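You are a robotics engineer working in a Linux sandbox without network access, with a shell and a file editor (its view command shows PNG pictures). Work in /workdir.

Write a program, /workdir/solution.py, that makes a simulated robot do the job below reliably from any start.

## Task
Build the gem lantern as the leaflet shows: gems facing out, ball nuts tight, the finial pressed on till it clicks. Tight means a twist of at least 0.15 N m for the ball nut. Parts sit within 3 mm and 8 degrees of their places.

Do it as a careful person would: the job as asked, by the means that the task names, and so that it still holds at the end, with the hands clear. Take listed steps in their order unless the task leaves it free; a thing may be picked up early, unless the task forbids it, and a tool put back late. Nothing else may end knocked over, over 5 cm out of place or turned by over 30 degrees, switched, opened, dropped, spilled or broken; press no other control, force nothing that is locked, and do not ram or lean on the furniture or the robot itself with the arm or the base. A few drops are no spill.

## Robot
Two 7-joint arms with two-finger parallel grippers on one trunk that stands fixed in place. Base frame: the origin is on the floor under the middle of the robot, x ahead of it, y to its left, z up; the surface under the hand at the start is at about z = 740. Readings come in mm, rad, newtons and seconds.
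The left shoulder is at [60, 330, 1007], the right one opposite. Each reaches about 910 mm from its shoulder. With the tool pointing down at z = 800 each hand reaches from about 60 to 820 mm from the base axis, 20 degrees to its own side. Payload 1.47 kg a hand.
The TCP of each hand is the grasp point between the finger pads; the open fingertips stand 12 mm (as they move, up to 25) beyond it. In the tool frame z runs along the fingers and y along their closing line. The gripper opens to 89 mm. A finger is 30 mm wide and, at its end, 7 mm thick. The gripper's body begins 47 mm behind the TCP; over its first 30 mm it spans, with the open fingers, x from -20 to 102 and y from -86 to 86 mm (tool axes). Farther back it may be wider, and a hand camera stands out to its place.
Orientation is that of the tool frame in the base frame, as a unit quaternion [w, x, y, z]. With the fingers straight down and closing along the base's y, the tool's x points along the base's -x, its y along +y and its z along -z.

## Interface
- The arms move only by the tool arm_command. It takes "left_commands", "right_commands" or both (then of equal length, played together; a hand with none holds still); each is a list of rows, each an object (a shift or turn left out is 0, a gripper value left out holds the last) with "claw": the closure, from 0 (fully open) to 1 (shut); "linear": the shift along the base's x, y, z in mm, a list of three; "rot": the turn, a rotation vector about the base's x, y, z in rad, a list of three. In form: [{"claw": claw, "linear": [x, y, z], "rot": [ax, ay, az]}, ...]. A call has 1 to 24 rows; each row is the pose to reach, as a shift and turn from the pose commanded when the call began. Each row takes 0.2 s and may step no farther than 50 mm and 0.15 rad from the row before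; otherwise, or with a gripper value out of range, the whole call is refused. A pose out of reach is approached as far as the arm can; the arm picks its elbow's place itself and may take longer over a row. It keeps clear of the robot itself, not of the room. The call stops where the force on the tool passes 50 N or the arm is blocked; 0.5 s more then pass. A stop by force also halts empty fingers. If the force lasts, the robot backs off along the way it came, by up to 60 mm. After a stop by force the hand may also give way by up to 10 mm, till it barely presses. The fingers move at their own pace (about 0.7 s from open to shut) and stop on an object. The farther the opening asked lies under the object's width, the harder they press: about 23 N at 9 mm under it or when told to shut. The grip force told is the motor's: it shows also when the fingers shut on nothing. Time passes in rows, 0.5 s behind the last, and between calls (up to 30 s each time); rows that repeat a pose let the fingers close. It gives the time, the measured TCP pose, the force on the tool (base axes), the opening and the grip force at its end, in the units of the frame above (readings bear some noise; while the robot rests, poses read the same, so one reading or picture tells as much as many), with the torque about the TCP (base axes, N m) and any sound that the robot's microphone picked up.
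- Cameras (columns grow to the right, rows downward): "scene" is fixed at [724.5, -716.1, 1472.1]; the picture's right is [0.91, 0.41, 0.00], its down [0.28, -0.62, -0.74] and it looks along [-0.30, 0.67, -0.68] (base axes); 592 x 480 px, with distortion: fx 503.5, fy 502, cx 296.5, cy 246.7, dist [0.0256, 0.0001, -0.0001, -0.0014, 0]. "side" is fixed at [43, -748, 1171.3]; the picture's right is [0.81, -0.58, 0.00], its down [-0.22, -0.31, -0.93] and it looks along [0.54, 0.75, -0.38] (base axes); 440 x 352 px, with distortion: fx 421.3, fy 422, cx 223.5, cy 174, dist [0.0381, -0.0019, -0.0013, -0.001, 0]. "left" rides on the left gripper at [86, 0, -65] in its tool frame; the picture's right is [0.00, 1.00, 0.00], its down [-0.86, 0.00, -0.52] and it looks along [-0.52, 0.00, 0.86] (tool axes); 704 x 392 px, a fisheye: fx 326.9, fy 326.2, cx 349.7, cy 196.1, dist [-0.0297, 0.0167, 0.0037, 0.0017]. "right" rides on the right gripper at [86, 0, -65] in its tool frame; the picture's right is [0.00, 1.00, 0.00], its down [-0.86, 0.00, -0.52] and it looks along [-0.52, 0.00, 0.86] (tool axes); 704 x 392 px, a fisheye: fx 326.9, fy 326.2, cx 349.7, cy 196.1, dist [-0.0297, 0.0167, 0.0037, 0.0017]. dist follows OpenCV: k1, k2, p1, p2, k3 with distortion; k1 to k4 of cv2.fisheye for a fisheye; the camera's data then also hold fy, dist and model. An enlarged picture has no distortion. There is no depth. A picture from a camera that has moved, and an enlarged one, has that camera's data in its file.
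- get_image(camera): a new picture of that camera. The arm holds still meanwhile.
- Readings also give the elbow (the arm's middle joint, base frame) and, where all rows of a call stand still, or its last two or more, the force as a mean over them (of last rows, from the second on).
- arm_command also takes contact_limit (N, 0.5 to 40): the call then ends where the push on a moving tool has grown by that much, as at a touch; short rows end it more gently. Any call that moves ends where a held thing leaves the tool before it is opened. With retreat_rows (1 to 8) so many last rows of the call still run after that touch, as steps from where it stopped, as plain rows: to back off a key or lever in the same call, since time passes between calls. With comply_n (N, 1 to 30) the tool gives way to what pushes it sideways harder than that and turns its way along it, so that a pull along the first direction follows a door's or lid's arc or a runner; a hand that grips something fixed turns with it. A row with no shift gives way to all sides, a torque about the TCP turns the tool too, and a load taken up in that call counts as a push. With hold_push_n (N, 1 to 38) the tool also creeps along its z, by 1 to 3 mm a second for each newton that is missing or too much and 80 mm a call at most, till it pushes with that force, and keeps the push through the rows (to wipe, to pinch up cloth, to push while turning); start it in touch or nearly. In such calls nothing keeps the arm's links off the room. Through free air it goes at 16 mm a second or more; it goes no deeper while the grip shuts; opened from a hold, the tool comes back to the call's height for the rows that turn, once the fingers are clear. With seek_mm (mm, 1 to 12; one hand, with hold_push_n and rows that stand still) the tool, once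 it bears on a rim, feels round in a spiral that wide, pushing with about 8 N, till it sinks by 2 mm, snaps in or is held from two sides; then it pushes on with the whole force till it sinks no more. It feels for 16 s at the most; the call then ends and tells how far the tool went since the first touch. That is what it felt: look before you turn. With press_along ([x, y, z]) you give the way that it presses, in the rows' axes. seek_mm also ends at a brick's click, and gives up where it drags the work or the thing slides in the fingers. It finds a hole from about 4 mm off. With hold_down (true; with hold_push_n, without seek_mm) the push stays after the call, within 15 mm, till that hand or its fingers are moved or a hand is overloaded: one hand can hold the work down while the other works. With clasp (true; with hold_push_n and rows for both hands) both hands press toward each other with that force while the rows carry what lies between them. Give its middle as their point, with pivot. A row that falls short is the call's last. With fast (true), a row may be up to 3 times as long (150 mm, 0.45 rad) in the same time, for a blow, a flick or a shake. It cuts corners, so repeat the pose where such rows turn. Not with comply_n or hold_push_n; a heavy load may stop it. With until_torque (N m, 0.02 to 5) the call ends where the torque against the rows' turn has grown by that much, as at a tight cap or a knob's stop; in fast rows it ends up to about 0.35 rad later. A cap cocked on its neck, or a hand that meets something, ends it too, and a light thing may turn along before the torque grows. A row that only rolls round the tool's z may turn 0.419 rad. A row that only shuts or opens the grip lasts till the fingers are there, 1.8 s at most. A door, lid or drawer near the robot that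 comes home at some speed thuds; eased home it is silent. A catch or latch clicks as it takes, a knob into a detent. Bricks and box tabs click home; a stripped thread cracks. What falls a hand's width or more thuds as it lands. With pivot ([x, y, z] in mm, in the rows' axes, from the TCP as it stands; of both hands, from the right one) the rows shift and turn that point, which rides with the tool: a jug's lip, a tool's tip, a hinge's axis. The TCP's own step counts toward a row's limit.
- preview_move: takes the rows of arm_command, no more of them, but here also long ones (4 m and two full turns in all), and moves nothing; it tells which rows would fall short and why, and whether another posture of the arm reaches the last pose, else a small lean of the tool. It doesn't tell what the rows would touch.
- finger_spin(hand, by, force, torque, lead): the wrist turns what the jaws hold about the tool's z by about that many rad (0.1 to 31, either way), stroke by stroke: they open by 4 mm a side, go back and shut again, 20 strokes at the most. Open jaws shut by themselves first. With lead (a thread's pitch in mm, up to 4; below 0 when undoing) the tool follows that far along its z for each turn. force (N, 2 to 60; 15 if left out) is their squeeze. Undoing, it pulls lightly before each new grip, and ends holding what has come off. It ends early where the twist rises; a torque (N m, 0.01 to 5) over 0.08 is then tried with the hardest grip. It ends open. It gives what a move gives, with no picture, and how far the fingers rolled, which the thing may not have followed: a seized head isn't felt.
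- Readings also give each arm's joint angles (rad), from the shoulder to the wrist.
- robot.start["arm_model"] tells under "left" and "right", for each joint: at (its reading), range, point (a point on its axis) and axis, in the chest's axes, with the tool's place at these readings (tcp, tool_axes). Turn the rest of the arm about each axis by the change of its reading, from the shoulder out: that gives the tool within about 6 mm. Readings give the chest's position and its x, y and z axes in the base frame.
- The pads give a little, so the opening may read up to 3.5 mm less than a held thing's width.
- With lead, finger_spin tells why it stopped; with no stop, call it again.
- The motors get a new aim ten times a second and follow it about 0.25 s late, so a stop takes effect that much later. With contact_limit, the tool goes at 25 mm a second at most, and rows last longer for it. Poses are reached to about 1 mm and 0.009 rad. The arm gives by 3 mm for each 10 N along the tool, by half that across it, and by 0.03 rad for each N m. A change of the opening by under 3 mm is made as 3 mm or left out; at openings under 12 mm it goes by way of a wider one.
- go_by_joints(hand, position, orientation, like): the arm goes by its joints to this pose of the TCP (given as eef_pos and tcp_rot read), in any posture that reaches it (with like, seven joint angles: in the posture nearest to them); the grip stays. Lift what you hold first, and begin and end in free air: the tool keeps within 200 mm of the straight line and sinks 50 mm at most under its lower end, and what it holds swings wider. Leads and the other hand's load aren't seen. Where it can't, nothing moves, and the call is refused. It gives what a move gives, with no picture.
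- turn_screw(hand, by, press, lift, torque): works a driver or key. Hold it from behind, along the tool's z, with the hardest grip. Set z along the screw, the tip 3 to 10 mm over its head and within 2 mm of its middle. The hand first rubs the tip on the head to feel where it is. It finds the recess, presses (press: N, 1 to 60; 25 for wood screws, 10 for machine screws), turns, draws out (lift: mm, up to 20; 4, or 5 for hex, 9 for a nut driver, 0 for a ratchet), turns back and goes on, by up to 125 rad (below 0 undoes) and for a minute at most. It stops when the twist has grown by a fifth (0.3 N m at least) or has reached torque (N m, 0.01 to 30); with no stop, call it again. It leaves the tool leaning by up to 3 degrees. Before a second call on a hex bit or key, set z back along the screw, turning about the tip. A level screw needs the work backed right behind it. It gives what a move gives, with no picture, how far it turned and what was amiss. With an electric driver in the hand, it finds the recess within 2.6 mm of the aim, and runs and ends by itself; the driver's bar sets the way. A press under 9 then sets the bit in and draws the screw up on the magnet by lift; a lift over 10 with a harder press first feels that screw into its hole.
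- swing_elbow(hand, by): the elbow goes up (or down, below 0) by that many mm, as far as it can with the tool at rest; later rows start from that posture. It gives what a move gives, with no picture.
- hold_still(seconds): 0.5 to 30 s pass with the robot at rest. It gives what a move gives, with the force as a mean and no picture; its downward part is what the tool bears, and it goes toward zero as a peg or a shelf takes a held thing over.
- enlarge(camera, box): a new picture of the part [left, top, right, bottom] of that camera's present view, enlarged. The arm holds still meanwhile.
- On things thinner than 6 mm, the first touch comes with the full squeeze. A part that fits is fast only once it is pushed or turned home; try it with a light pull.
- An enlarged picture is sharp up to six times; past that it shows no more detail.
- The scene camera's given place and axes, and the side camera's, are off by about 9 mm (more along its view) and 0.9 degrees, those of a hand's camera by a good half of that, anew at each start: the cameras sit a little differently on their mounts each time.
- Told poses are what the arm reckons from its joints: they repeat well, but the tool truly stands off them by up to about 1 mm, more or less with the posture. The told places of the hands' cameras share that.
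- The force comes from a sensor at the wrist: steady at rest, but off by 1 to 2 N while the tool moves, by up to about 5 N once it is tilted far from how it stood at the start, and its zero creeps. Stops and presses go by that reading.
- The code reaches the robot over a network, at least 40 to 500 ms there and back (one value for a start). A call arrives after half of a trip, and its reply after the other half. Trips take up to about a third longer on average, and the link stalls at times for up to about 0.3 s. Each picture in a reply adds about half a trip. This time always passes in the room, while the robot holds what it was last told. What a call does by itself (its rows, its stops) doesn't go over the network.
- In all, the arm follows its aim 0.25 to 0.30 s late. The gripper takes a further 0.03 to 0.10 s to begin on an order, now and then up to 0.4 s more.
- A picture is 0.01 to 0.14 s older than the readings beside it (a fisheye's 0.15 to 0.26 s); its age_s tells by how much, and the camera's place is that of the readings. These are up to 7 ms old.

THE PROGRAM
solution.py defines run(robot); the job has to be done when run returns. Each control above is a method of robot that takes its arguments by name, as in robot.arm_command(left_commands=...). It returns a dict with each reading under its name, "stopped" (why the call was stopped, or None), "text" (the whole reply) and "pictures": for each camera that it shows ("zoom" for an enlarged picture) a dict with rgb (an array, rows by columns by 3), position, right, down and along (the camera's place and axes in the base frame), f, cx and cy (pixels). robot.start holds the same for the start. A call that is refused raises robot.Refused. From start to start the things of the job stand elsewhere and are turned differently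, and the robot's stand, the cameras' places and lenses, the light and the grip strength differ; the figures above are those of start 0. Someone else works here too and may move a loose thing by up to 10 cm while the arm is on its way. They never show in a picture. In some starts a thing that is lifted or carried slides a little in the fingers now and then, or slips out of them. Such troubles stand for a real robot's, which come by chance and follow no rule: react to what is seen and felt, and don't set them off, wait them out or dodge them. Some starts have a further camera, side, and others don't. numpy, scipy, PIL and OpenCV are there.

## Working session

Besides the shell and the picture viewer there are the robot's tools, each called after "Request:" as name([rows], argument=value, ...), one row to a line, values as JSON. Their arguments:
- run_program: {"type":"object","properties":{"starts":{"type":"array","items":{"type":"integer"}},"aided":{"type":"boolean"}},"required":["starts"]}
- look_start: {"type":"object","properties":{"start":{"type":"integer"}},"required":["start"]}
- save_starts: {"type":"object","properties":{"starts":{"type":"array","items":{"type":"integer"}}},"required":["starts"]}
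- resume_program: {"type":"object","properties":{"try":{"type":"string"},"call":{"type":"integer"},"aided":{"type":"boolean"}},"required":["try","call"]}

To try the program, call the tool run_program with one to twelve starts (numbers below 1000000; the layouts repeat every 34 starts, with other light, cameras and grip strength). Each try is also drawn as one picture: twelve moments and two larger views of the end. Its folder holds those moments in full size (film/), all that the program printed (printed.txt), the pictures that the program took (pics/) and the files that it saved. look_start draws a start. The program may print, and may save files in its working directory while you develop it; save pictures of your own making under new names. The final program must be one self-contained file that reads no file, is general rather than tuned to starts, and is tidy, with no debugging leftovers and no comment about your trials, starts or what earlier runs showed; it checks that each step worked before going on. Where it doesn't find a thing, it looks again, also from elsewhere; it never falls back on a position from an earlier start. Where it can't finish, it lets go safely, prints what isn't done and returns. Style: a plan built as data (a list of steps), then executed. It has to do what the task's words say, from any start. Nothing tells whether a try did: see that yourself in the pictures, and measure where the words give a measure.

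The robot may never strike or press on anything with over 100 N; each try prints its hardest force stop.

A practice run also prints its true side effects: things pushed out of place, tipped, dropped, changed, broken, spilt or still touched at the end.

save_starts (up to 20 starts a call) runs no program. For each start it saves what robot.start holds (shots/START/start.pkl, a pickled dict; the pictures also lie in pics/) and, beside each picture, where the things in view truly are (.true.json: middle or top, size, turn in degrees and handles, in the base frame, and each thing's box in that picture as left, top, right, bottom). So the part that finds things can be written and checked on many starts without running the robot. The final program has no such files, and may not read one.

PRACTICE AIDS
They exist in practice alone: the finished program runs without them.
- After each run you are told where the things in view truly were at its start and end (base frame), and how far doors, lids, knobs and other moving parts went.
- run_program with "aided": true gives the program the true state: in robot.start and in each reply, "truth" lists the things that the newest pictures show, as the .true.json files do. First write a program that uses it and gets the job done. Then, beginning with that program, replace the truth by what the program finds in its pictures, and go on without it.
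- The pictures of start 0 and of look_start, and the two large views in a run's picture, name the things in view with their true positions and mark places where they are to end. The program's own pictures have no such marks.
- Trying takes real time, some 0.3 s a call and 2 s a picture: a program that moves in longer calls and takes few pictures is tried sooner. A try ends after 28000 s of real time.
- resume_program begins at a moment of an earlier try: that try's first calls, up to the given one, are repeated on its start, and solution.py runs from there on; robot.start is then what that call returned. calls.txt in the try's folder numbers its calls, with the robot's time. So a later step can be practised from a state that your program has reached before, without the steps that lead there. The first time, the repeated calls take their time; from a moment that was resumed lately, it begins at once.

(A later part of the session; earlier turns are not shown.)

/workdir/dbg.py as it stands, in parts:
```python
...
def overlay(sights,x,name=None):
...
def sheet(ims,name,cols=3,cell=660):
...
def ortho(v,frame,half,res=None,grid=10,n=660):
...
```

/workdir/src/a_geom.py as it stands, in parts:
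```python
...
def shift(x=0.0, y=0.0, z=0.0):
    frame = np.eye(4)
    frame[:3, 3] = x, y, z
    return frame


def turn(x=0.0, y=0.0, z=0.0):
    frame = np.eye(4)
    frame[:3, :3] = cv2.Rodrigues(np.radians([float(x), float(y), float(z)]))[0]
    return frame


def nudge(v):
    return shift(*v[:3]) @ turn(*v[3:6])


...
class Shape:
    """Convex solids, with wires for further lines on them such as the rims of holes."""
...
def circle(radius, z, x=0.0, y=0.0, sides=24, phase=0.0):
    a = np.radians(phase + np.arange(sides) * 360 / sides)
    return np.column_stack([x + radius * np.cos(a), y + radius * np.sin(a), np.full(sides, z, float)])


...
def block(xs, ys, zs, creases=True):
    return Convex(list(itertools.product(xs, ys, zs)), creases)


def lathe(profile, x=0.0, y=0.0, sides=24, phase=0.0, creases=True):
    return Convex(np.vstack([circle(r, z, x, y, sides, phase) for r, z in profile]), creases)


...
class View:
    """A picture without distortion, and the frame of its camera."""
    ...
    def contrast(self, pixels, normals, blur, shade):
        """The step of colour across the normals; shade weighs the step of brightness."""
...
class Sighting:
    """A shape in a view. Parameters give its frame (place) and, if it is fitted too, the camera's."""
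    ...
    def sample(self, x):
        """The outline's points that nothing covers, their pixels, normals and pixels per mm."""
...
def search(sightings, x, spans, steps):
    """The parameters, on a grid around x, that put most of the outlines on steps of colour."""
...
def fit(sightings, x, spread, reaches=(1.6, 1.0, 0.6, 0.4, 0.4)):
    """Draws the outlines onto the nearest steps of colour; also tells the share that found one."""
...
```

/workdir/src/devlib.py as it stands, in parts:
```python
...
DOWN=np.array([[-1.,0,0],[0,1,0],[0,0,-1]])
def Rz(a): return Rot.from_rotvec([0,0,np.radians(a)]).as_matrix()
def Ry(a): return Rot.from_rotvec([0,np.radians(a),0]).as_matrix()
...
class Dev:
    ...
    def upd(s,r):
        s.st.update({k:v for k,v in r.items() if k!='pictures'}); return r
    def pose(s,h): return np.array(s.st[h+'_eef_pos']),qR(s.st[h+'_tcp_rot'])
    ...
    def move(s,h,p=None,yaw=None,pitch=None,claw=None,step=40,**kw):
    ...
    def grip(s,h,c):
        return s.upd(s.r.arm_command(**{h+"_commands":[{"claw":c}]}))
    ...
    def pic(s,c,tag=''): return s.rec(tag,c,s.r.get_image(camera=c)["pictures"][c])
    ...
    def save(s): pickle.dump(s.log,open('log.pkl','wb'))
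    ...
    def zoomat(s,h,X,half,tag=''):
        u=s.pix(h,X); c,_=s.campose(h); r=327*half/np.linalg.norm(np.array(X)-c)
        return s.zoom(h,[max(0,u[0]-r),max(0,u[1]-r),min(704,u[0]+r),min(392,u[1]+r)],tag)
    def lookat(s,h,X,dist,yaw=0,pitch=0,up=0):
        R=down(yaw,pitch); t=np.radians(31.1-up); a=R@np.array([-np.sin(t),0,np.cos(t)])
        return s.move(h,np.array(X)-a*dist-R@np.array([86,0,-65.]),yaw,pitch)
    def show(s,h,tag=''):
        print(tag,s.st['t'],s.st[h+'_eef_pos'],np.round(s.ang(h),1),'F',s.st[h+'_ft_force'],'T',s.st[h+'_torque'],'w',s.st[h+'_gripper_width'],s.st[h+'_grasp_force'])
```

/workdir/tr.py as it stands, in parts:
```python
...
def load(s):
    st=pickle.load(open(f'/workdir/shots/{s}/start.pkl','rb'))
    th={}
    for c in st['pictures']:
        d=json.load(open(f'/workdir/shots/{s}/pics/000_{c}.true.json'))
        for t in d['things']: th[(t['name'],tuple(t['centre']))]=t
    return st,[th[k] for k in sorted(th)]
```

View /workdir/tmp/a.png

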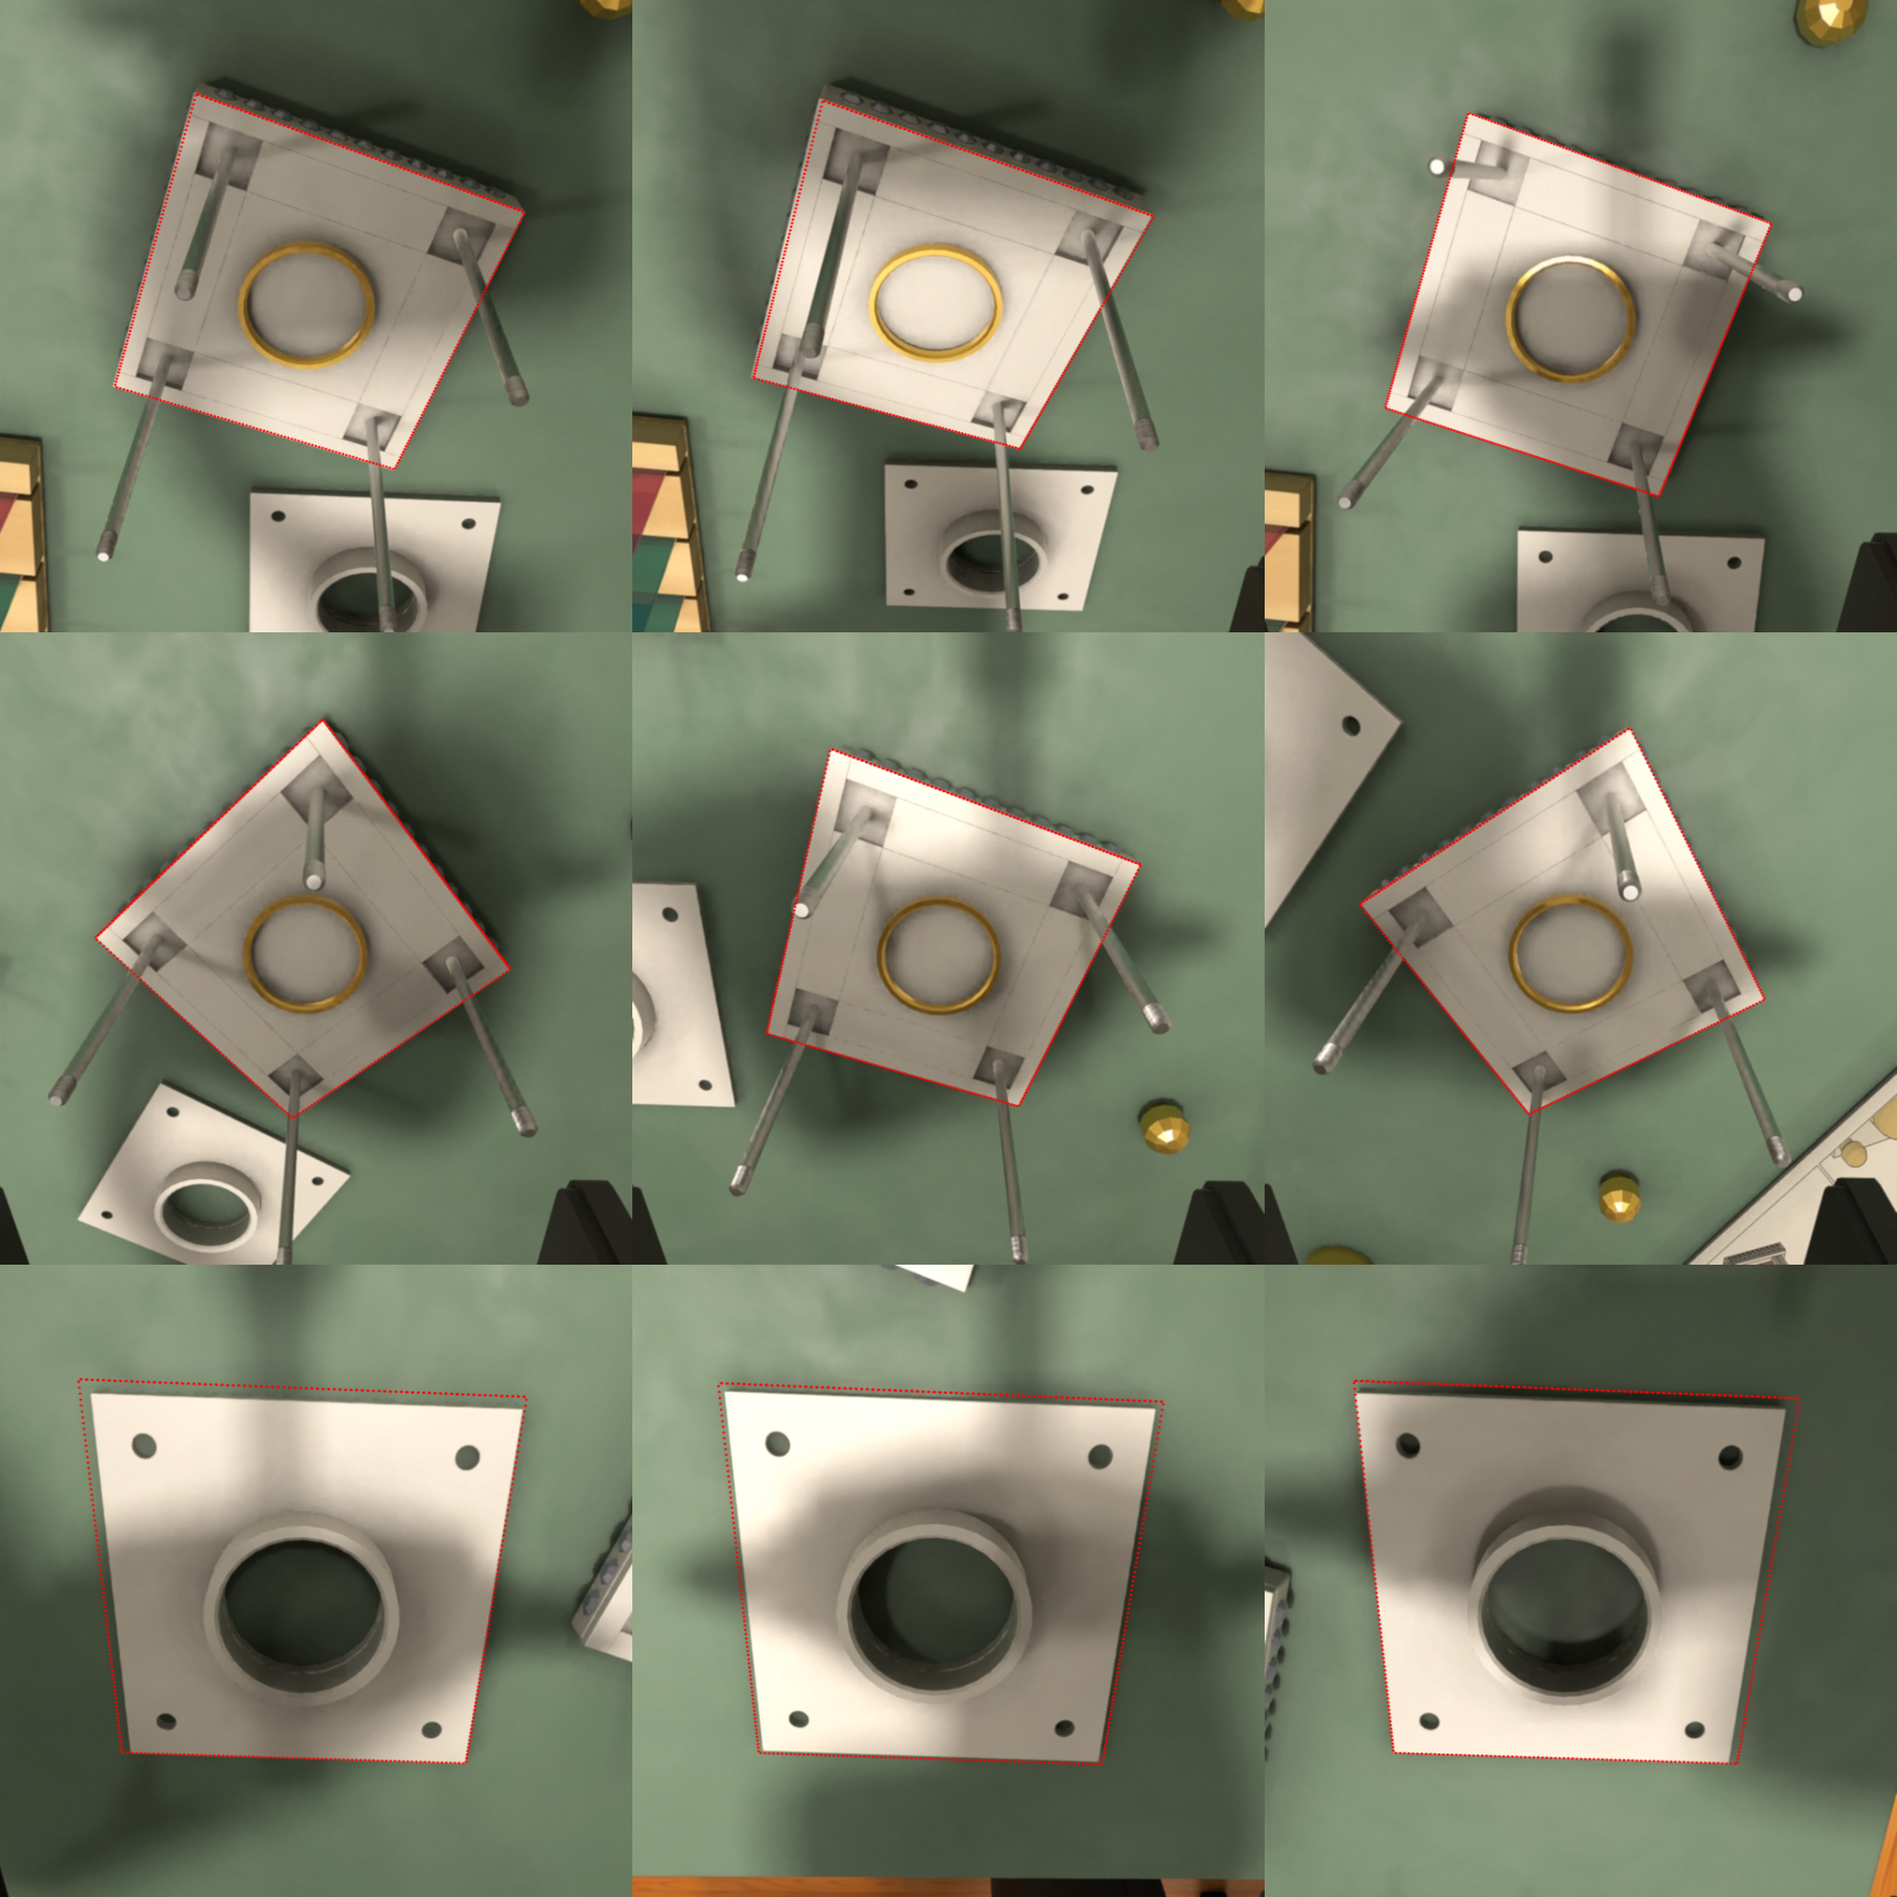

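```bash
cd /workdir; cat > tmp/c1.py <<'E'
import sys; sys.path[:0]=['/workdir','/workdir/src']
from a_geom import *; import a_geom
from dbg import *
import pickle
np.set_printoptions(precision=3,suppress=True,linewidth=160)
L=pickle.load(open('runs/005_start8/log.pkl','rb'))
def sq(h): return Shape([block([-h,h],[-h,h],[-0.2,0])])
def sc(s): return np.diag([1+s/57,1+s/57,1,1])
M={}
for po in (0.5,):
 a_geom.PIXEL_ORIGIN=po
 for hand in('left','right'):
    S=[]
    for e in L:
        if e['hand']==hand and e['tag']=='top':
            v=View(e['pic']); S.append(Sighting(v,sq(57),lambda x:shift(*x[6:9])@turn(z=x[9])@sc(x[14]),camera=lambda x,v=v:v.told@nudge(x),shade=0.5))
        if e['hand']==hand and e['tag']=='base':
            v=View(e['pic']); S.append(Sighting(v,sq(57),lambda x:shift(*x[10:13])@turn(z=x[13])@sc(x[15]),camera=lambda x,v=v:v.told@nudge(x),shade=0.5))
    x=np.array([0,0,0,0,0,0,466,127,744,-2,626,157,758,71.,0,0])
    x,sh=fit(S,x,[5,5,5,1,1,1,5,5,5,5,5,5,5,5,.01,3],reaches=(8,8,6,5,4,3,2,2,1.5,1,1,.6,.4,.4))
    print(hand,x,sh); M[hand]=x
    for s in S:
        o=6 if s.place(x)[0,3]<500 else 10
        y,sh=fit([s],x,[1e-4]*o+[5]*4+[1e-4]*(12-o)); print('  ',y[o:o+4],round(sh,2))
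pickle.dump(M,open('tmp/M8.pkl','wb'))
x=M['left']
V=lambda i:View(L[i]['pic'],nudge(M[L[i]['hand']]))
B=shift(*x[10:13])@turn(z=x[13]); T=shift(*x[6:9])@turn(z=x[9])
sheet([ortho(V(9),B,62,n=900,grid=5),ortho(V(18),T,62,n=900,grid=5)],'tmp/a.png',2,900)
E
python3 tmp/c1.py
```

```text
left [  5.967   1.834   4.104   0.22   -0.367   0.091 466.032 126.716 745.046  -2.322 626.299 156.337 757.927  70.429  -0.003   4.178] 0.9491666666666667
   [626.242 156.301 758.027  70.444] 0.97
   [626.323 156.277 757.994  70.424] 0.96
   [626.298 156.396 758.115  70.488] 0.92
   [626.018 156.406 757.609  70.436] 0.97
   [626.664 156.908 758.31   70.485] 0.97
   [626.293 156.186 757.908  70.457] 0.96
   [626.468 156.167 758.086  70.442] 0.97
   [626.324 156.333 757.753  70.417] 0.96
   [626.331 156.431 757.87   70.336] 0.94
   [466.058 126.685 744.867  -2.298] 1.0
   [465.903 126.867 745.163  -2.332] 1.0
   [466.281 126.581 745.121  -2.343] 1.0
right [ -3.002  -3.53   -0.24   -0.005   0.025   0.163 466.028 127.015 744.176  -2.63  626.    157.    758.     71.     -0.      0.   ] 0.995
   [466.205 127.08  744.261  -2.608] 1.0
   [466.068 126.834 744.412  -2.647] 1.0
   [466.03  126.944 744.268  -2.654] 1.0
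   [465.888 127.062 743.993  -2.673] 0.97
   [466.075 127.007 744.184  -2.6  ] 1.0
   [465.919 126.993 743.894  -2.578] 1.0
```

View /workdir/tmp/a.png

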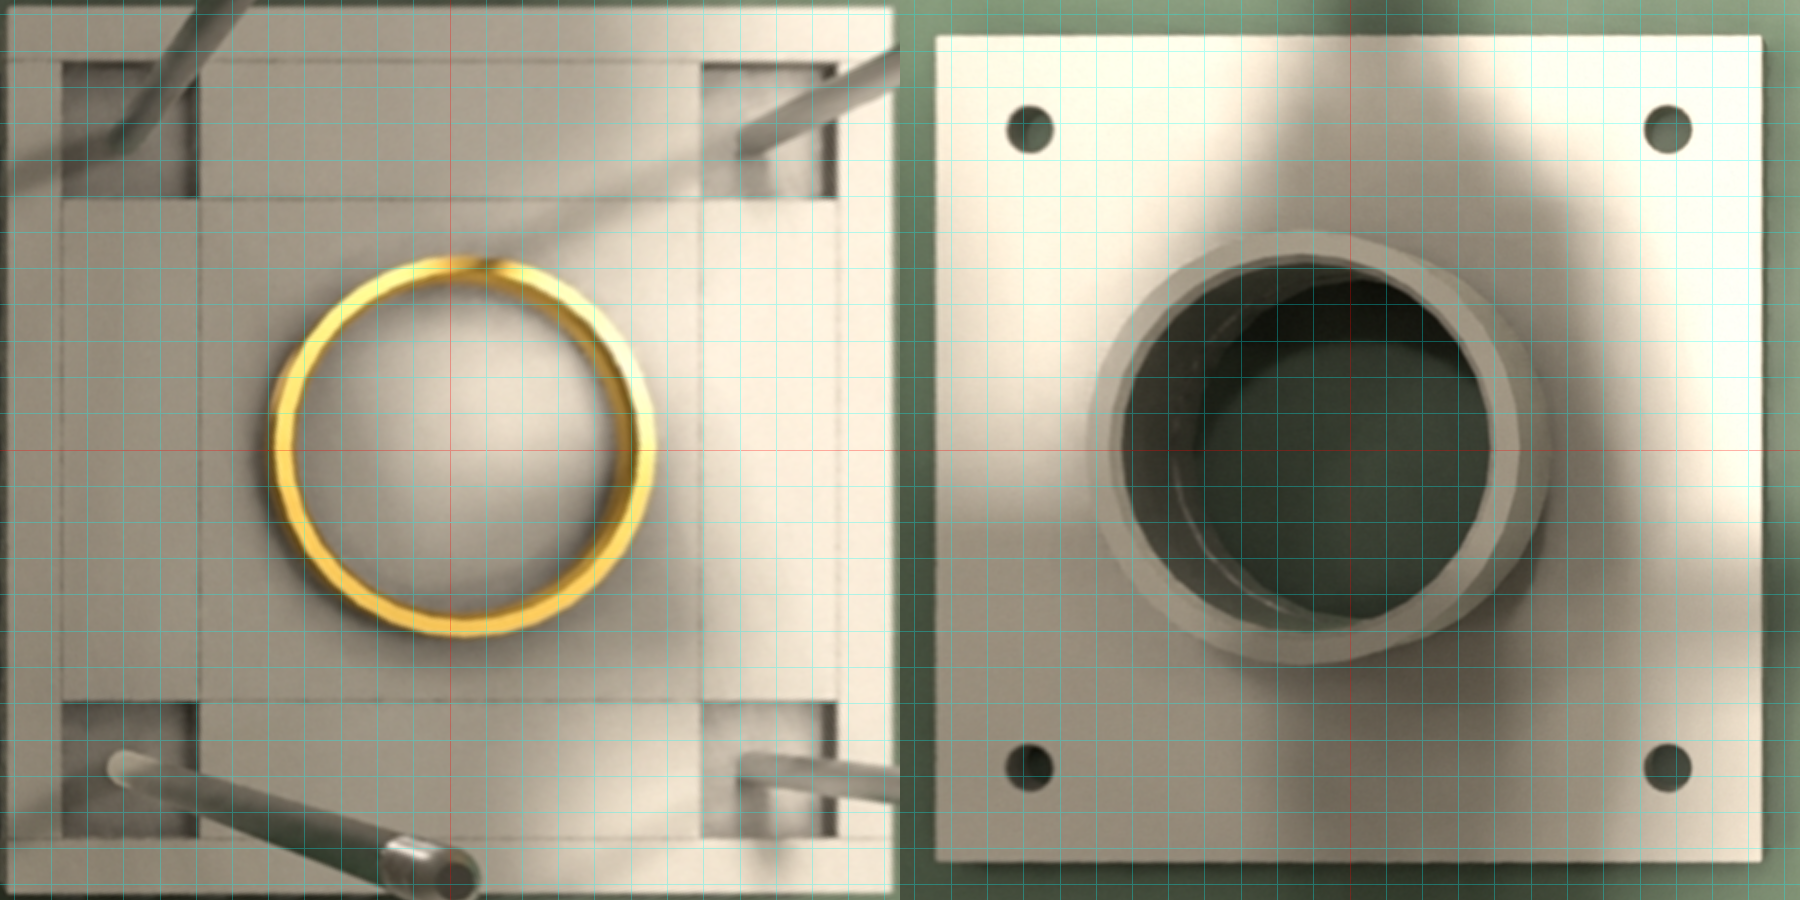

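```bash
cd /workdir; python3 - <<'E'
import json,numpy as np,cv2
j=json.load(open('runs/004_start8/pics/043_right.json'))
u=np.array([[[277/500*704,157/500*704]]]); K=np.array([[j['f'],0,j['cx']],[0,j['fy'],j['cy']],[0,0,1]])
x=cv2.fisheye.undistortPoints(u,K,np.array(j['dist']))[0,0]; d=x[0]*np.array(j['right'])+x[1]*np.array(j['down'])+np.array(j['along']); p=np.array(j['position'])
print(p+d*(750-p[2])/d[2])
E
cat > src/e3.py <<'E'
def run(robot):
    d=Dev(robot)
    d.move('left',[400,400,1050],30)
    F=[403,-306,750]
    for yaw in (-20,-110,-200,-290):
        d.lookat('right',F,170,yaw,0,15); d.zoomat('right',F,35,'finial')
        d.lookat('right',F,220,yaw,-35,0); d.zoomat('right',F,35,'finial')
    d.move('right',[450,-250,950],-10,0)
    for name,X,hh,yaw in (('nut',[594,-253,752],20,-10),('dome',[730,-199,762],36,0),('candle',[755,-269,779],50,0),('holder',[655,-106,756],32,0)):
        d.lookat('right',X,230,yaw,-32,-14); d.zoomat('right',X,hh,name)
    d.move('right',[450,-250,950],-30,0)
    d.lookat('right',[466,127,750],260,-290,-32,-14); d.zoomat('right',[466,127,750],65,'top'); d.zoomat('right',[626,157,790],100,'base')
    d.move('right',[450,-250,1000],-180,0)
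    d.move('left',[626.3,156.3,920],160.4,0,claw=0.2)
    d.move('left',[626.3,156.3,810]); d.show('left')
    d.move('left',[626.3,156.3,770],contact_limit=4); d.show('left'); print(d.st['text'])
    z=d.pose('left')[0][2]
    d.move('left',[626.3,156.3,z+4.5]); d.show('left')
    d.grip('left',1); d.show('left'); d.pic('left','ring')
    d.move('left',[626.3,156.3,z+10]); d.upd(robot.hold_still(seconds=1)); d.show('left'); d.pic('left','ring')
    d.move('left',[626.3,46.3,z+10],step=15); d.show('left'); d.pic('left','ring')
    d.move('left',[626.3,46.3,z+4.5],step=3); d.show('left'); 
    d.grip('left',0.2); d.move('left',[626,46,920]); d.pic('left','ring')
    d.save()
E
cat src/devlib.py src/e3.py > solution.py
```

```text
[ 430.65753967 -274.33591991  750.        ]
```

```bash
cd /workdir; sed -i 's/F=\[403,-306,750\]/F=[428,-277,750]/' src/e3.py; cat src/devlib.py src/e3.py > solution.py
```

```text
(no output)
```

Request:
run_program(starts=[8])

```text
start 8: the program ran to its end; ended at 85 s after 48 calls; force stops 0; side effects: none; picture: runs/006_start8/film.png
truly, at the start (base frame, mm): lantern base middle [626.0, 157.0, 804.0], turned 71.0 degrees; grooved post middle [397.0, 465.0, 802.0], turned -85.0 degrees; gem pane middle [392.0, 338.0, 793.0], turned -97.0 degrees; grooved post middle [449.0, 469.0, 802.0], turned -85.0 degrees; gem pane middle [440.0, 332.0, 793.0], turned -97.0 degrees; grooved post middle [500.0, 474.0, 802.0], turned -85.0 degrees; gem pane middle [535.0, 321.0, 793.0], turned -97.0 degrees; grooved post middle [552.0, 478.0, 802.0], turned -85.0 degrees; gem pane middle [488.0, 327.0, 793.0], turned -97.0 degrees; votive holder middle [655.0, -106.0, 756.0], turned -143.0 degrees; votive candle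 middle [755.0, -269.0, 779.0], turned -6.0 degrees; lantern top middle [466.0, 127.0, 749.0], turned -2.0 degrees; lantern dome middle [730.0, -199.0, 762.0], turned -8.0 degrees; ball nut middle [736.0, -77.0, 752.0], turned -3.0 degrees; ball nut middle [594.0, -253.0, 752.0], turned -27.0 degrees; ball nut middle [460.0, -177.0, 752.0], turned 154.0 degrees
truly, at the end (base frame, mm): lantern base middle [626.0, 46.0, 804.0], turned 71.0 degrees; grooved post middle [397.0, 465.0, 802.0], turned -85.0 degrees; gem pane middle [392.0, 338.0, 793.0], turned -97.0 degrees; grooved post middle [449.0, 469.0, 802.0], turned -85.0 degrees; gem pane middle [440.0, 332.0, 793.0], turned -97.0 degrees; grooved post middle [500.0, 474.0, 802.0], turned -85.0 degrees; gem pane middle [535.0, 321.0, 793.0], turned -97.0 degrees; grooved post middle [552.0, 478.0, 802.0], turned -85.0 degrees; gem pane middle [488.0, 327.0, 793.0], turned -97.0 degrees; votive holder middle [655.0, -106.0, 756.0], turned -143.0 degrees; votive candle middle [755.0, -269.0, 779.0], turned -6.0 degrees; lantern top middle [466.0, 127.0, 749.0], turned -2.0 degrees; lantern dome middle [730.0, -199.0, 762.0], turned -8.0 degrees; ball nut middle [736.0, -77.0, 752.0], turned -3.0 degrees; ball nut middle [594.0, -253.0, 752.0], turned -27.0 degrees; ball nut middle [460.0, -177.0, 752.0], turned 154.0 degrees
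 67.0 [625.9, 156.5, 809.3] [160.5   0.2] F [0.1, 0.5, 0.1] T [-0.07, 0.03, 0.0] w 70.7 0.1
STOP stopped in row 1 (left hand): the force on the tool changed by as much as was asked; the commanded pose now lies on the row's line, as far along as the tool got
 69.6 [626.9, 155.3, 776.6] [1.605e+02 1.000e-01] F [-0.1, 0.4, 1.1] T [-0.02, 0.03, 0.01] w 70.7 0.4
t: 69.6
left_eef_pos: [626.9, 155.3, 776.6]
left_tcp_rot: [0.001, 0.986, -0.169, 0.001]
left_ft_force: [-0.1, 0.4, 1.1]
left_torque: [-0.02, 0.03, 0.01]
left_gripper_width: 70.7
left_grasp_force: 0.4
left_joint angles: [0.798, 0.756, -0.604, 1.677, 0.534, 0.878, -0.368]
left_elbow: [244.0, 184.9, 1191.0]
right_eef_pos: [449.6, -249.6, 999.8]
right_tcp_rot: [0.001, 1.0, 0.0, 0.002]
right_ft_force: [0.1, 0.4, -0.3]
right_torque: [-0.06, 0.02, 0.0]
right_gripper_width: 88.9
right_grasp_force: 0.1
right_joint angles: [-0.042, -0.271, 0.223, 2.22, 0.061, 1.183, 0.15]
right_elbow: [32.0, -316.9, 1302.9]
left joints allow a turn about the tool's z of: [3.491, -3.665]
chest position: [0.2, 0.1, 1007.0]
chest axes: [[1.0, 0.0, 0.0], [0.0, 1.0, 0.0], [0.0, 0.0, 1.0]]
stopped in row 1 (left hand): the force on the tool changed by as much as was asked; the commanded pose now lies on the row's line, as far along as the tool got
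 70.6 [625.9, 156.6, 780.8] [160.5   0.2] F [0.2, 0.1, 0.2] T [-0.02, 0.03, 0.0] w 70.7 0.1
 72.6 [626.2, 157.0, 780.9] [1.605e+02 1.000e-01] F [2.1, 2.0, 0.2] T [-0.12, 0.09, 0.02] w 51.3 28.1
short left [626.3, 156.3, np.float64(786.6)] [624.1 155.1 781.6] (np.float64(160.5483417833152), np.float64(-0.20645243451902437)) ['right_elbow: [32.0, -316.9, 1302.9]', "left joints allow a turn about the tool's z of: [3.491, -3.665]", 'chest position: [0.4, 0.1, 1007.0]', 'chest axes: [[1.0, 0.0, -0.0002], [0.0, 1.0, 0.0], [0.0002, 0.0, 1.0]]']
 75.9 [625.8, 156.4, 783.2] [160.7   0.2] F [0.3, 0.1, -9.3] T [-0.02, 0.05, -0.01] w 51.3 27.8
 79.0 [626.7, 46.1, 789.1] [160.7   0.2] F [0.4, 0.0, -9.1] T [0.0, 0.06, 0.0] w 51.3 27.8
 80.9 [625.6, 46.5, 781.2] [160.7   0. ] F [0.0, 0.1, -9.1] T [-0.01, 0.01, 0.0] w 51.3 28.0
```

```bash
cd /workdir
cat > tmp/c2.py <<'E'
import sys; sys.path[:0]=['/workdir','/workdir/src']
from a_geom import *; from dbg import *
import pickle
L=pickle.load(open('runs/006_start8/log.pkl','rb')); M=pickle.load(open('tmp/M8.pkl','rb'))
print([(i,e['tag']) for i,e in enumerate(L)])
V=lambda i:View(L[i]['pic'],nudge(M[L[i]['hand']]))
sheet([L[i]['pic']['rgb'][...,::-1] for i in range(14)],'tmp/a.png',5,400)
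E
python3 tmp/c2.py
```

```text
[(0, 'finial'), (1, 'finial'), (2, 'finial'), (3, 'finial'), (4, 'finial'), (5, 'finial'), (6, 'finial'), (7, 'finial'), (8, 'nut'), (9, 'dome'), (10, 'candle'), (11, 'holder'), (12, 'top'), (13, 'base'), (14, 'ring'), (15, 'ring'), (16, 'ring'), (17, 'ring')]
```

View /workdir/tmp/a.png

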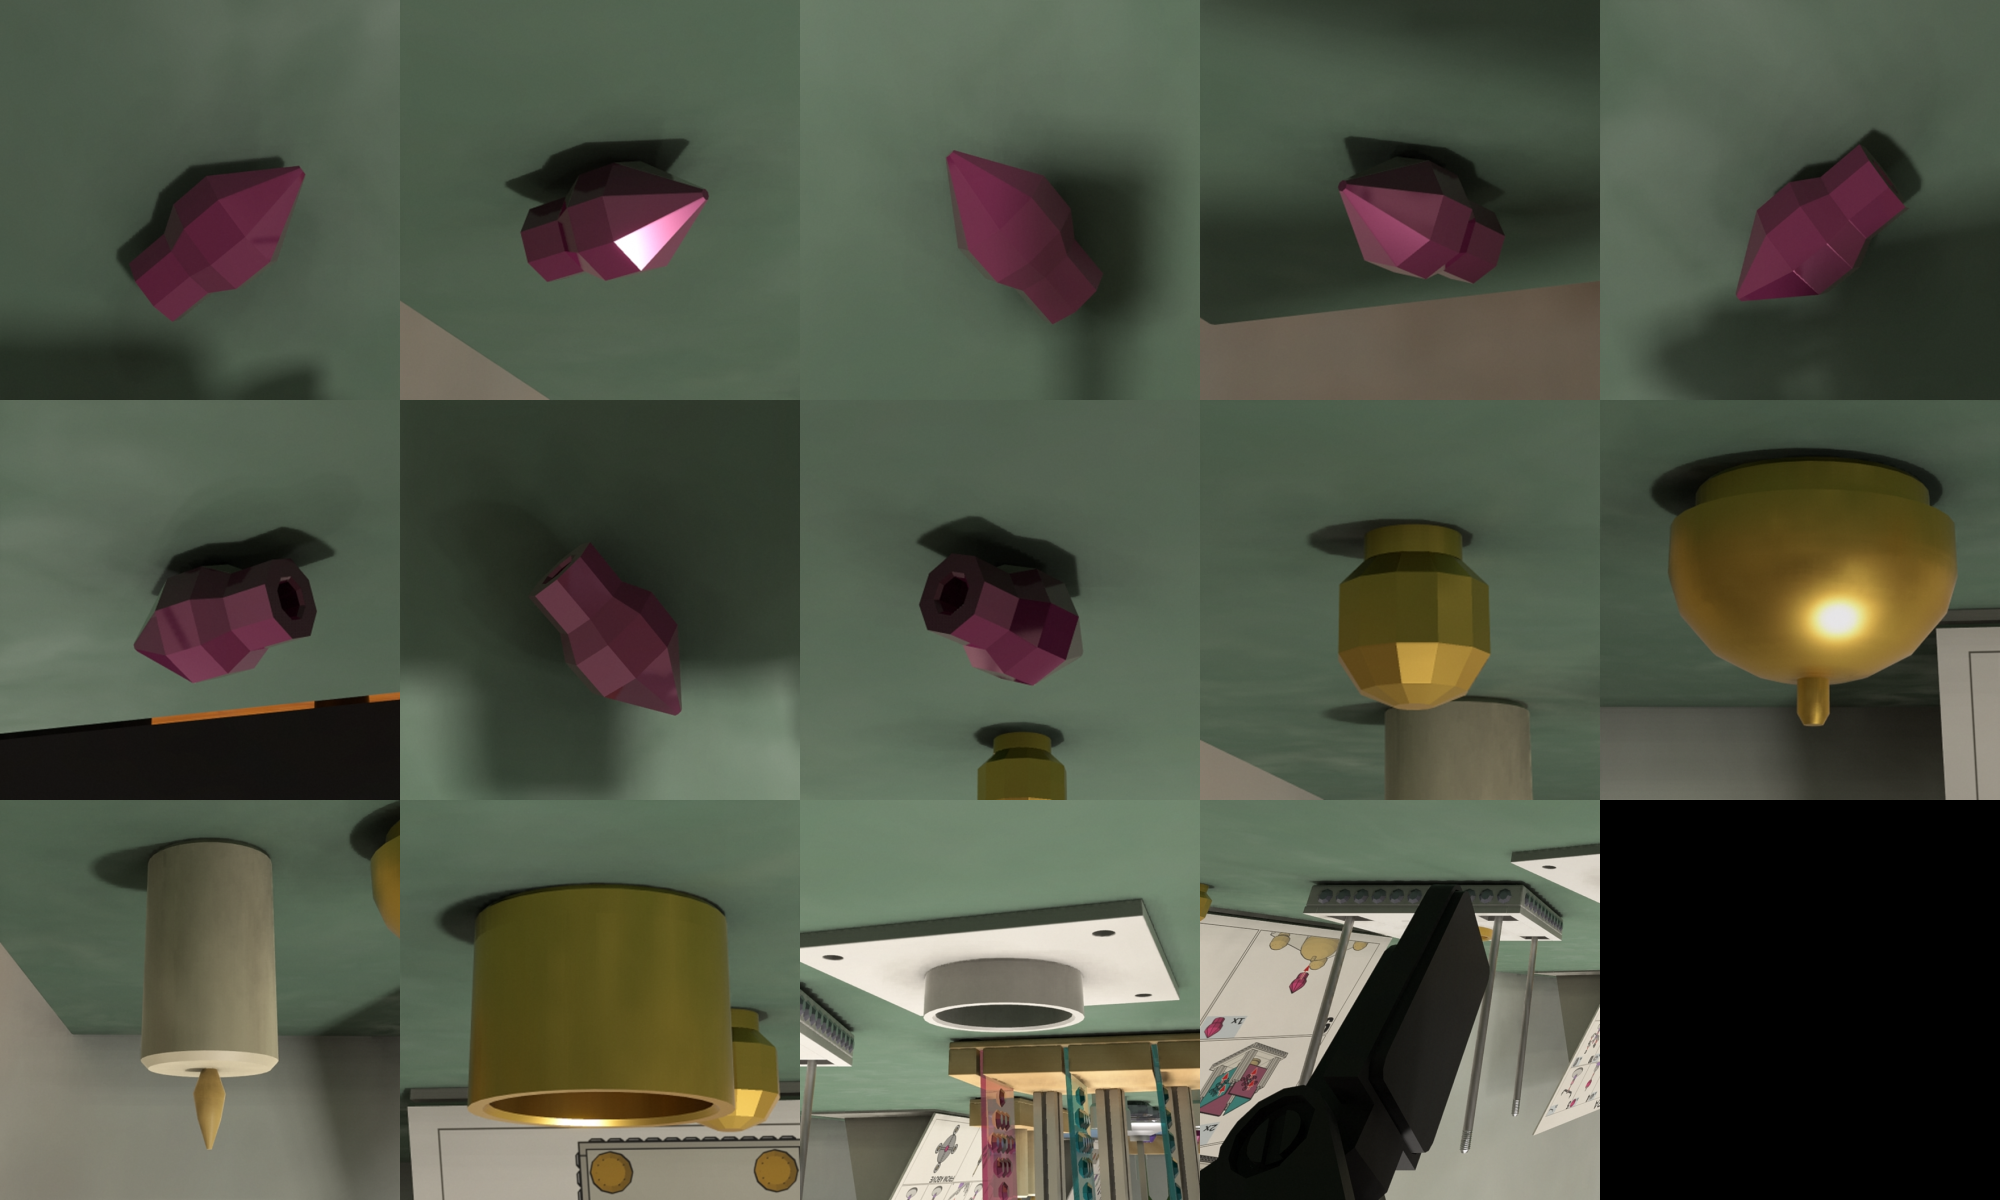

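```bash
cd /workdir; cat > tmp/c3.py <<'E'
import sys; sys.path[:0]=['/workdir','/workdir/src']
from a_geom import *; from dbg import *
import pickle
np.set_printoptions(precision=2,suppress=True,linewidth=160)
L=pickle.load(open('runs/005_start8/log.pkl','rb')); L2=pickle.load(open('runs/006_start8/log.pkl','rb')); M=pickle.load(open('tmp/M8.pkl','rb'))
def VS(tag,LL=None): return [View(e['pic'],nudge(M[e['hand']])) for e in (LL or L+L2) if e['tag']==tag]
def score(S,x,blur):
    t=0;n=0
    for s in S:
        _,p,nr,_=s.sample(x); c=s.view.contrast(p[None],nr[None],blur,s.shade); t+=(c/(c+0.3)).sum(); n+=len(p)
    return t/n
def tune(name,build,d,views,places,x,spread,shade=0.25,steps=(1,.5,.5,.25,.12)):
    d=np.array(d,float)
    mk=lambda d:[Sighting(v,sh,p,shade=shade) for sh in [build(d)] for v,p in zip(views,places)]
    for st in steps:
        x,share=fit(mk(d),x,spread,reaches=(2,1,.6) if st==1 else (1,.5))
        blur=4. if st>=1 else 2.5 if st>=.5 else 1.2
        best=score(mk(d),x,blur)
        for i in range(len(d)):
            for sg in(1,-1):
                for _ in range(3):
                    e=d.copy(); e[i]+=sg*st
                    try: s=score(mk(e),x,blur)
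                    except Exception: break
                    if s>best: best,d=s,e
                    else: break
    x,share=fit(mk(d),x,spread)
    print(name,d,x,round(share,2)); return overlay(mk(d),x)
if __name__=='__main__':
    ims=[]
    P=lambda x:shift(*x[:3])@turn(z=x[3])
    fin=lambda d:Shape([lathe([(d[0],0),(d[0],d[1])],sides=8,phase=22.5),lathe([(d[0],d[1]),(d[2],d[3]),(d[2],d[4]),(d[5],d[6])],sides=8,phase=22.5)])
    v=VS('finial',L2); PF=lambda x:shift(*x[:3])@turn(z=x[3])@turn(y=90+x[4])@shift(z=-19)
    S=[Sighting(w,fin([7,9,10.5,15,23,1,38]),PF) for w in v[::2]]
    x=search(S,[428,-277,749.5,0,0],[6,6,0,180,0],[1,1,1,10,1]); print(x)
    ims+=tune('finial',fin,[7,9,10.5,15,23,1,38],v,[PF]*8,x,[5,5,5,10,3])[:2]
    nut=lambda d:Shape([lathe([(d[0],0),(d[0],d[1])],sides=12),lathe([(d[0],d[1]),(d[2],d[3]),(d[2],d[4]),(d[5],d[6]),(d[7],d[8])],sides=12)])
    v=VS('nut'); ims+=tune('nut',nut,[7,4,11.5,8,17.5,8,22.5,3,25],v,[P]*4+[lambda x:P(x[4:])@shift(z=x[2])],[460,-177,740,154,594,-253,0,-27],[3,3,1,20,3,3,.2,20])[3:]
    dome=lambda d:Shape([lathe([(d[0],0),(d[0],d[1])]),lathe([(d[2],d[1]),(d[3],d[4]),(d[5],d[6]),(d[7],d[8]),(d[9],d[10]),(3,d[11])]),lathe([(d[12],34),(d[12],d[13]),(d[14],d[15])],sides=12)])
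    v=VS('dome'); ims+=tune('dome',dome,[23,6,27,28,13,25,22,19,29,10,34,35,3,42,2,44],v,[P]*3,[730,-199,740,0],[3,3,.3,.1])[1:]
    can=lambda d:Shape([lathe([(d[0],0),(d[0],d[1]),(d[2],d[3])]),lathe([(2,d[3]),(d[4],d[5]),(.7,d[6])],sides=12)])
    v=VS('candle'); ims+=tune('candle',can,[17.5,56,16,58,4,64,77],v,[P]*3,[755,-269,740,0],[3,3,.3,.1])[2:]
    hol=lambda d:Shape([lathe([(d[0],0),(d[0],d[1])])],[circle(d[2],d[1])])
    v=VS('holder'); ims+=tune('holder',hol,[22,32,19.5],v,[P]*3,[655,-106,740,0],[3,3,.3,.1])[:1]
    sheet(ims,'tmp/a.png',4,500)
E
time python3 tmp/c3.py
```

```text
[ 427.  -275.   749.5  110.     0. ]
finial [ 7.13  9.38 10.25 12.5  22.    0.   37.38] [ 427.2  -274.5   749.82  110.09   -1.23] 0.72
nut [ 7.    4.   11.38  7.39 18.12  8.   22.5   3.74 25.  ] [ 460.33 -177.    739.81  155.35  592.32 -254.06   -0.8   -25.33] 0.95
dome [23.25  6.25 27.25 28.   14.87 26.   22.75 20.   29.   11.   34.   35.    3.   41.25  1.   43.75] [ 730.62 -199.71  740.52    0.02] 0.85
candle [18.25 55.75 16.   58.    4.5  64.75 77.  ] [ 756.9  -270.01  738.87    0.05] 0.69
holder [22.12 31.88 18.88] [ 656.18 -107.25  739.33   -0.01] 0.88
real	0m12.249s
user	0m12.115s
sys	0m0.312s
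```

View /workdir/tmp/a.png

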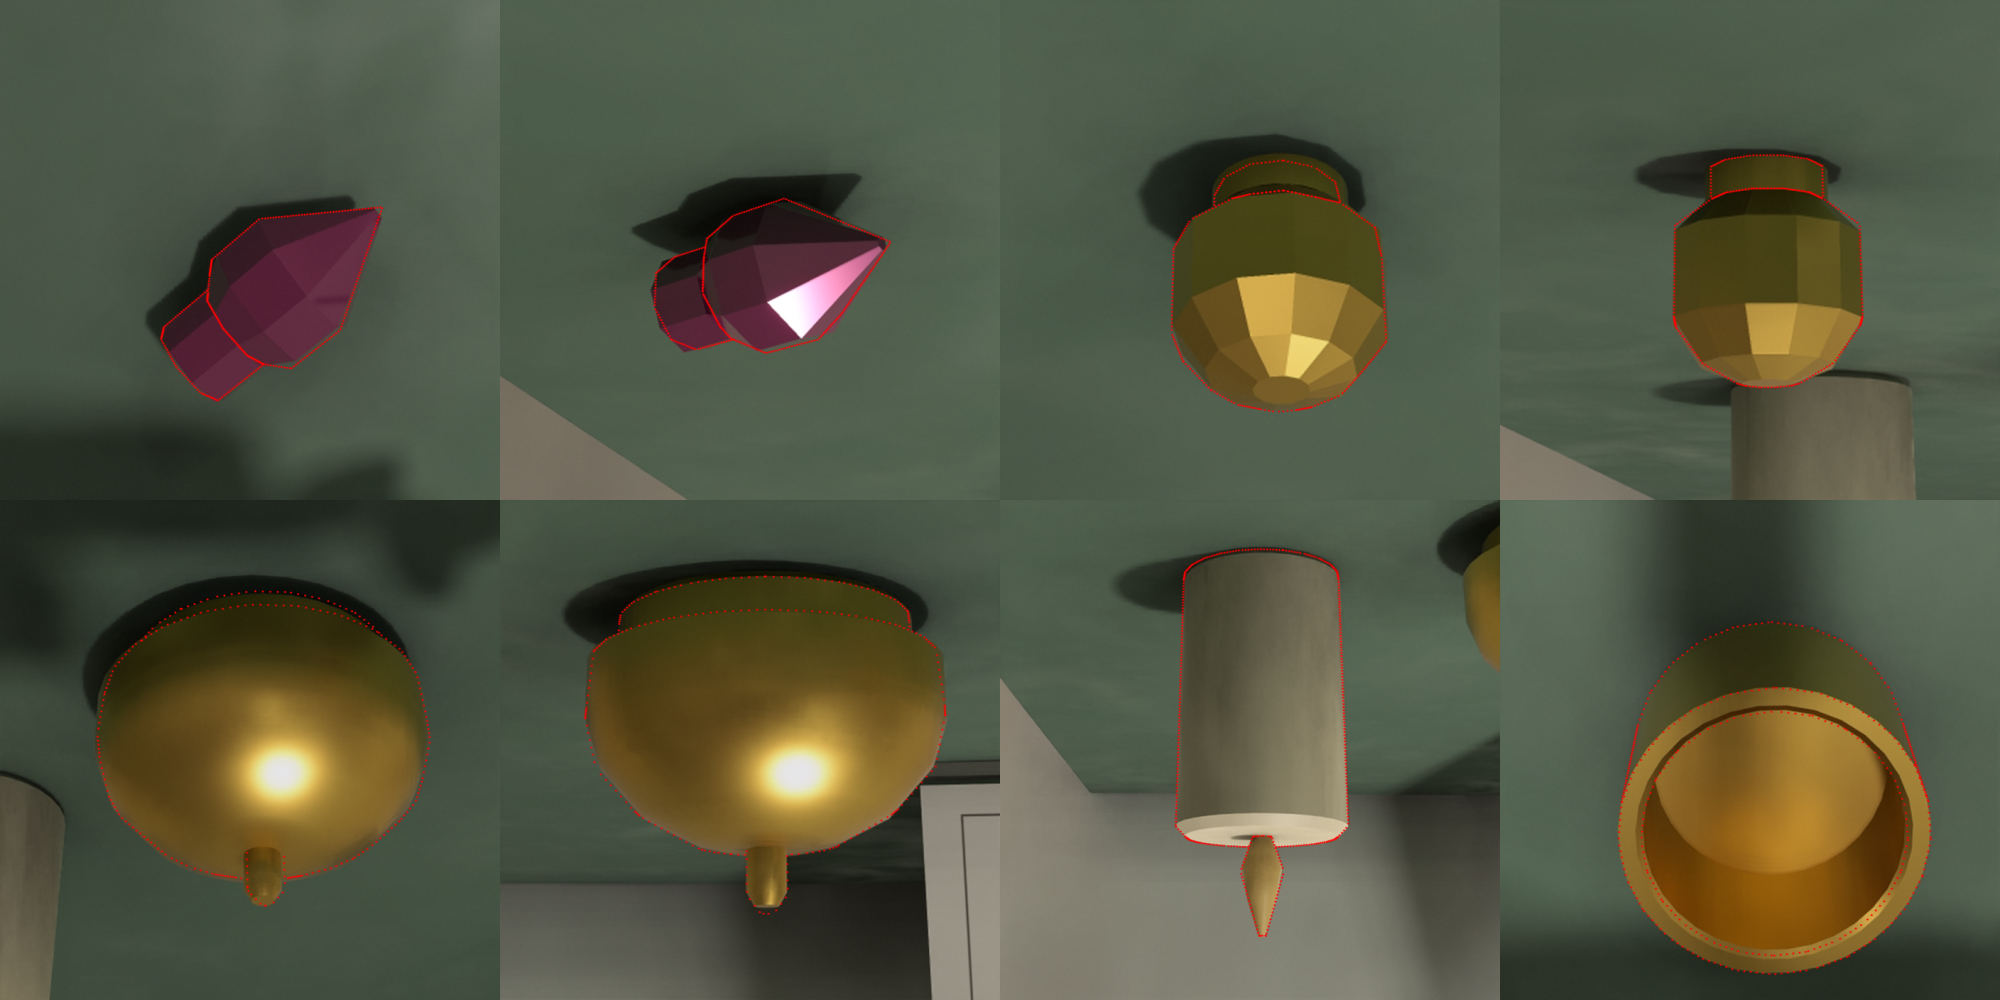

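```bash
cd /workdir; cat > src/e4.py <<'E'
def run(robot):
    d=Dev(robot)
    th={t['name']:t for t in robot.start['truth']}
    T=np.array(th['lantern top']['centre'][:2]+[744.]); print(T,th['lantern top']['yaw'])
    d.log.append(dict(tag='truth',hand='',th=robot.start['truth']))
    d.move('right',[300,-450,1050],-40)
    for h,sg in (('left',1),('right',-1)):
        for yaw,pitch,dist,up,side in ((60,0,330,20,0),(120,0,260,-5,60),(180,0,400,25,0),(180,20,330,0,0),(180,-15,300,5,-70),(240,0,260,20,40),(300,0,330,0,-90),(270,20,300,15,0),(90,20,300,15,0)):
            d.lookat(h,T+Rz(sg*yaw)@[0,side,0],dist,sg*yaw,pitch,up); d.upd(robot.hold_still(seconds=0.5)); d.zoomat(h,T,85,'top')
        d.move(h,[500,0,980],sg*60,25)
        for w in (0,0.45,0.85):
            d.grip(h,w); d.upd(robot.hold_still(seconds=0.5)); d.zoomat(h,d.pose(h)[0]+d.pose(h)[1][:,2]*8,65 if w==0 else 42,'fing')
        if h=='left':
            d.move(h,[560,100,960],150,0)
            p0=d.pose(h)[0]; cmd=np.zeros(3); out=[]
            for v,n in (([0,0,-20],4),([0,0,0],1),([0,0,-20],4),([1,0,0],1),([1,0,0],1),([1,0,0],1),([-1,0,0],1),([-1,0,0],1),([-1,0,0],1),([0,1,0],1),([0,1,0],1),([0,-1,0],1),([0,-1,0],1),([0,0,-10],4),([0,0,10],4),([0,0,-10],4)):
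                d.upd(robot.arm_command(left_commands=[{'linear':(np.array(v)*(i+1)/n).tolist()} for i in range(n)])); cmd+=v
                a=d.pose(h)[0]-p0-cmd; d.upd(robot.hold_still(seconds=0.5))
                out.append(f"{v} {np.round(a,1)} {np.round(d.pose(h)[0]-p0-cmd,1)}")
            if T[0]<460: print('\n'.join(out))
        d.move(h,[300,450*sg,1050],sg*60,0,claw=0)
    d.save()
E
cat src/devlib.py src/e4.py > solution.py
```

```text
(no output)
```

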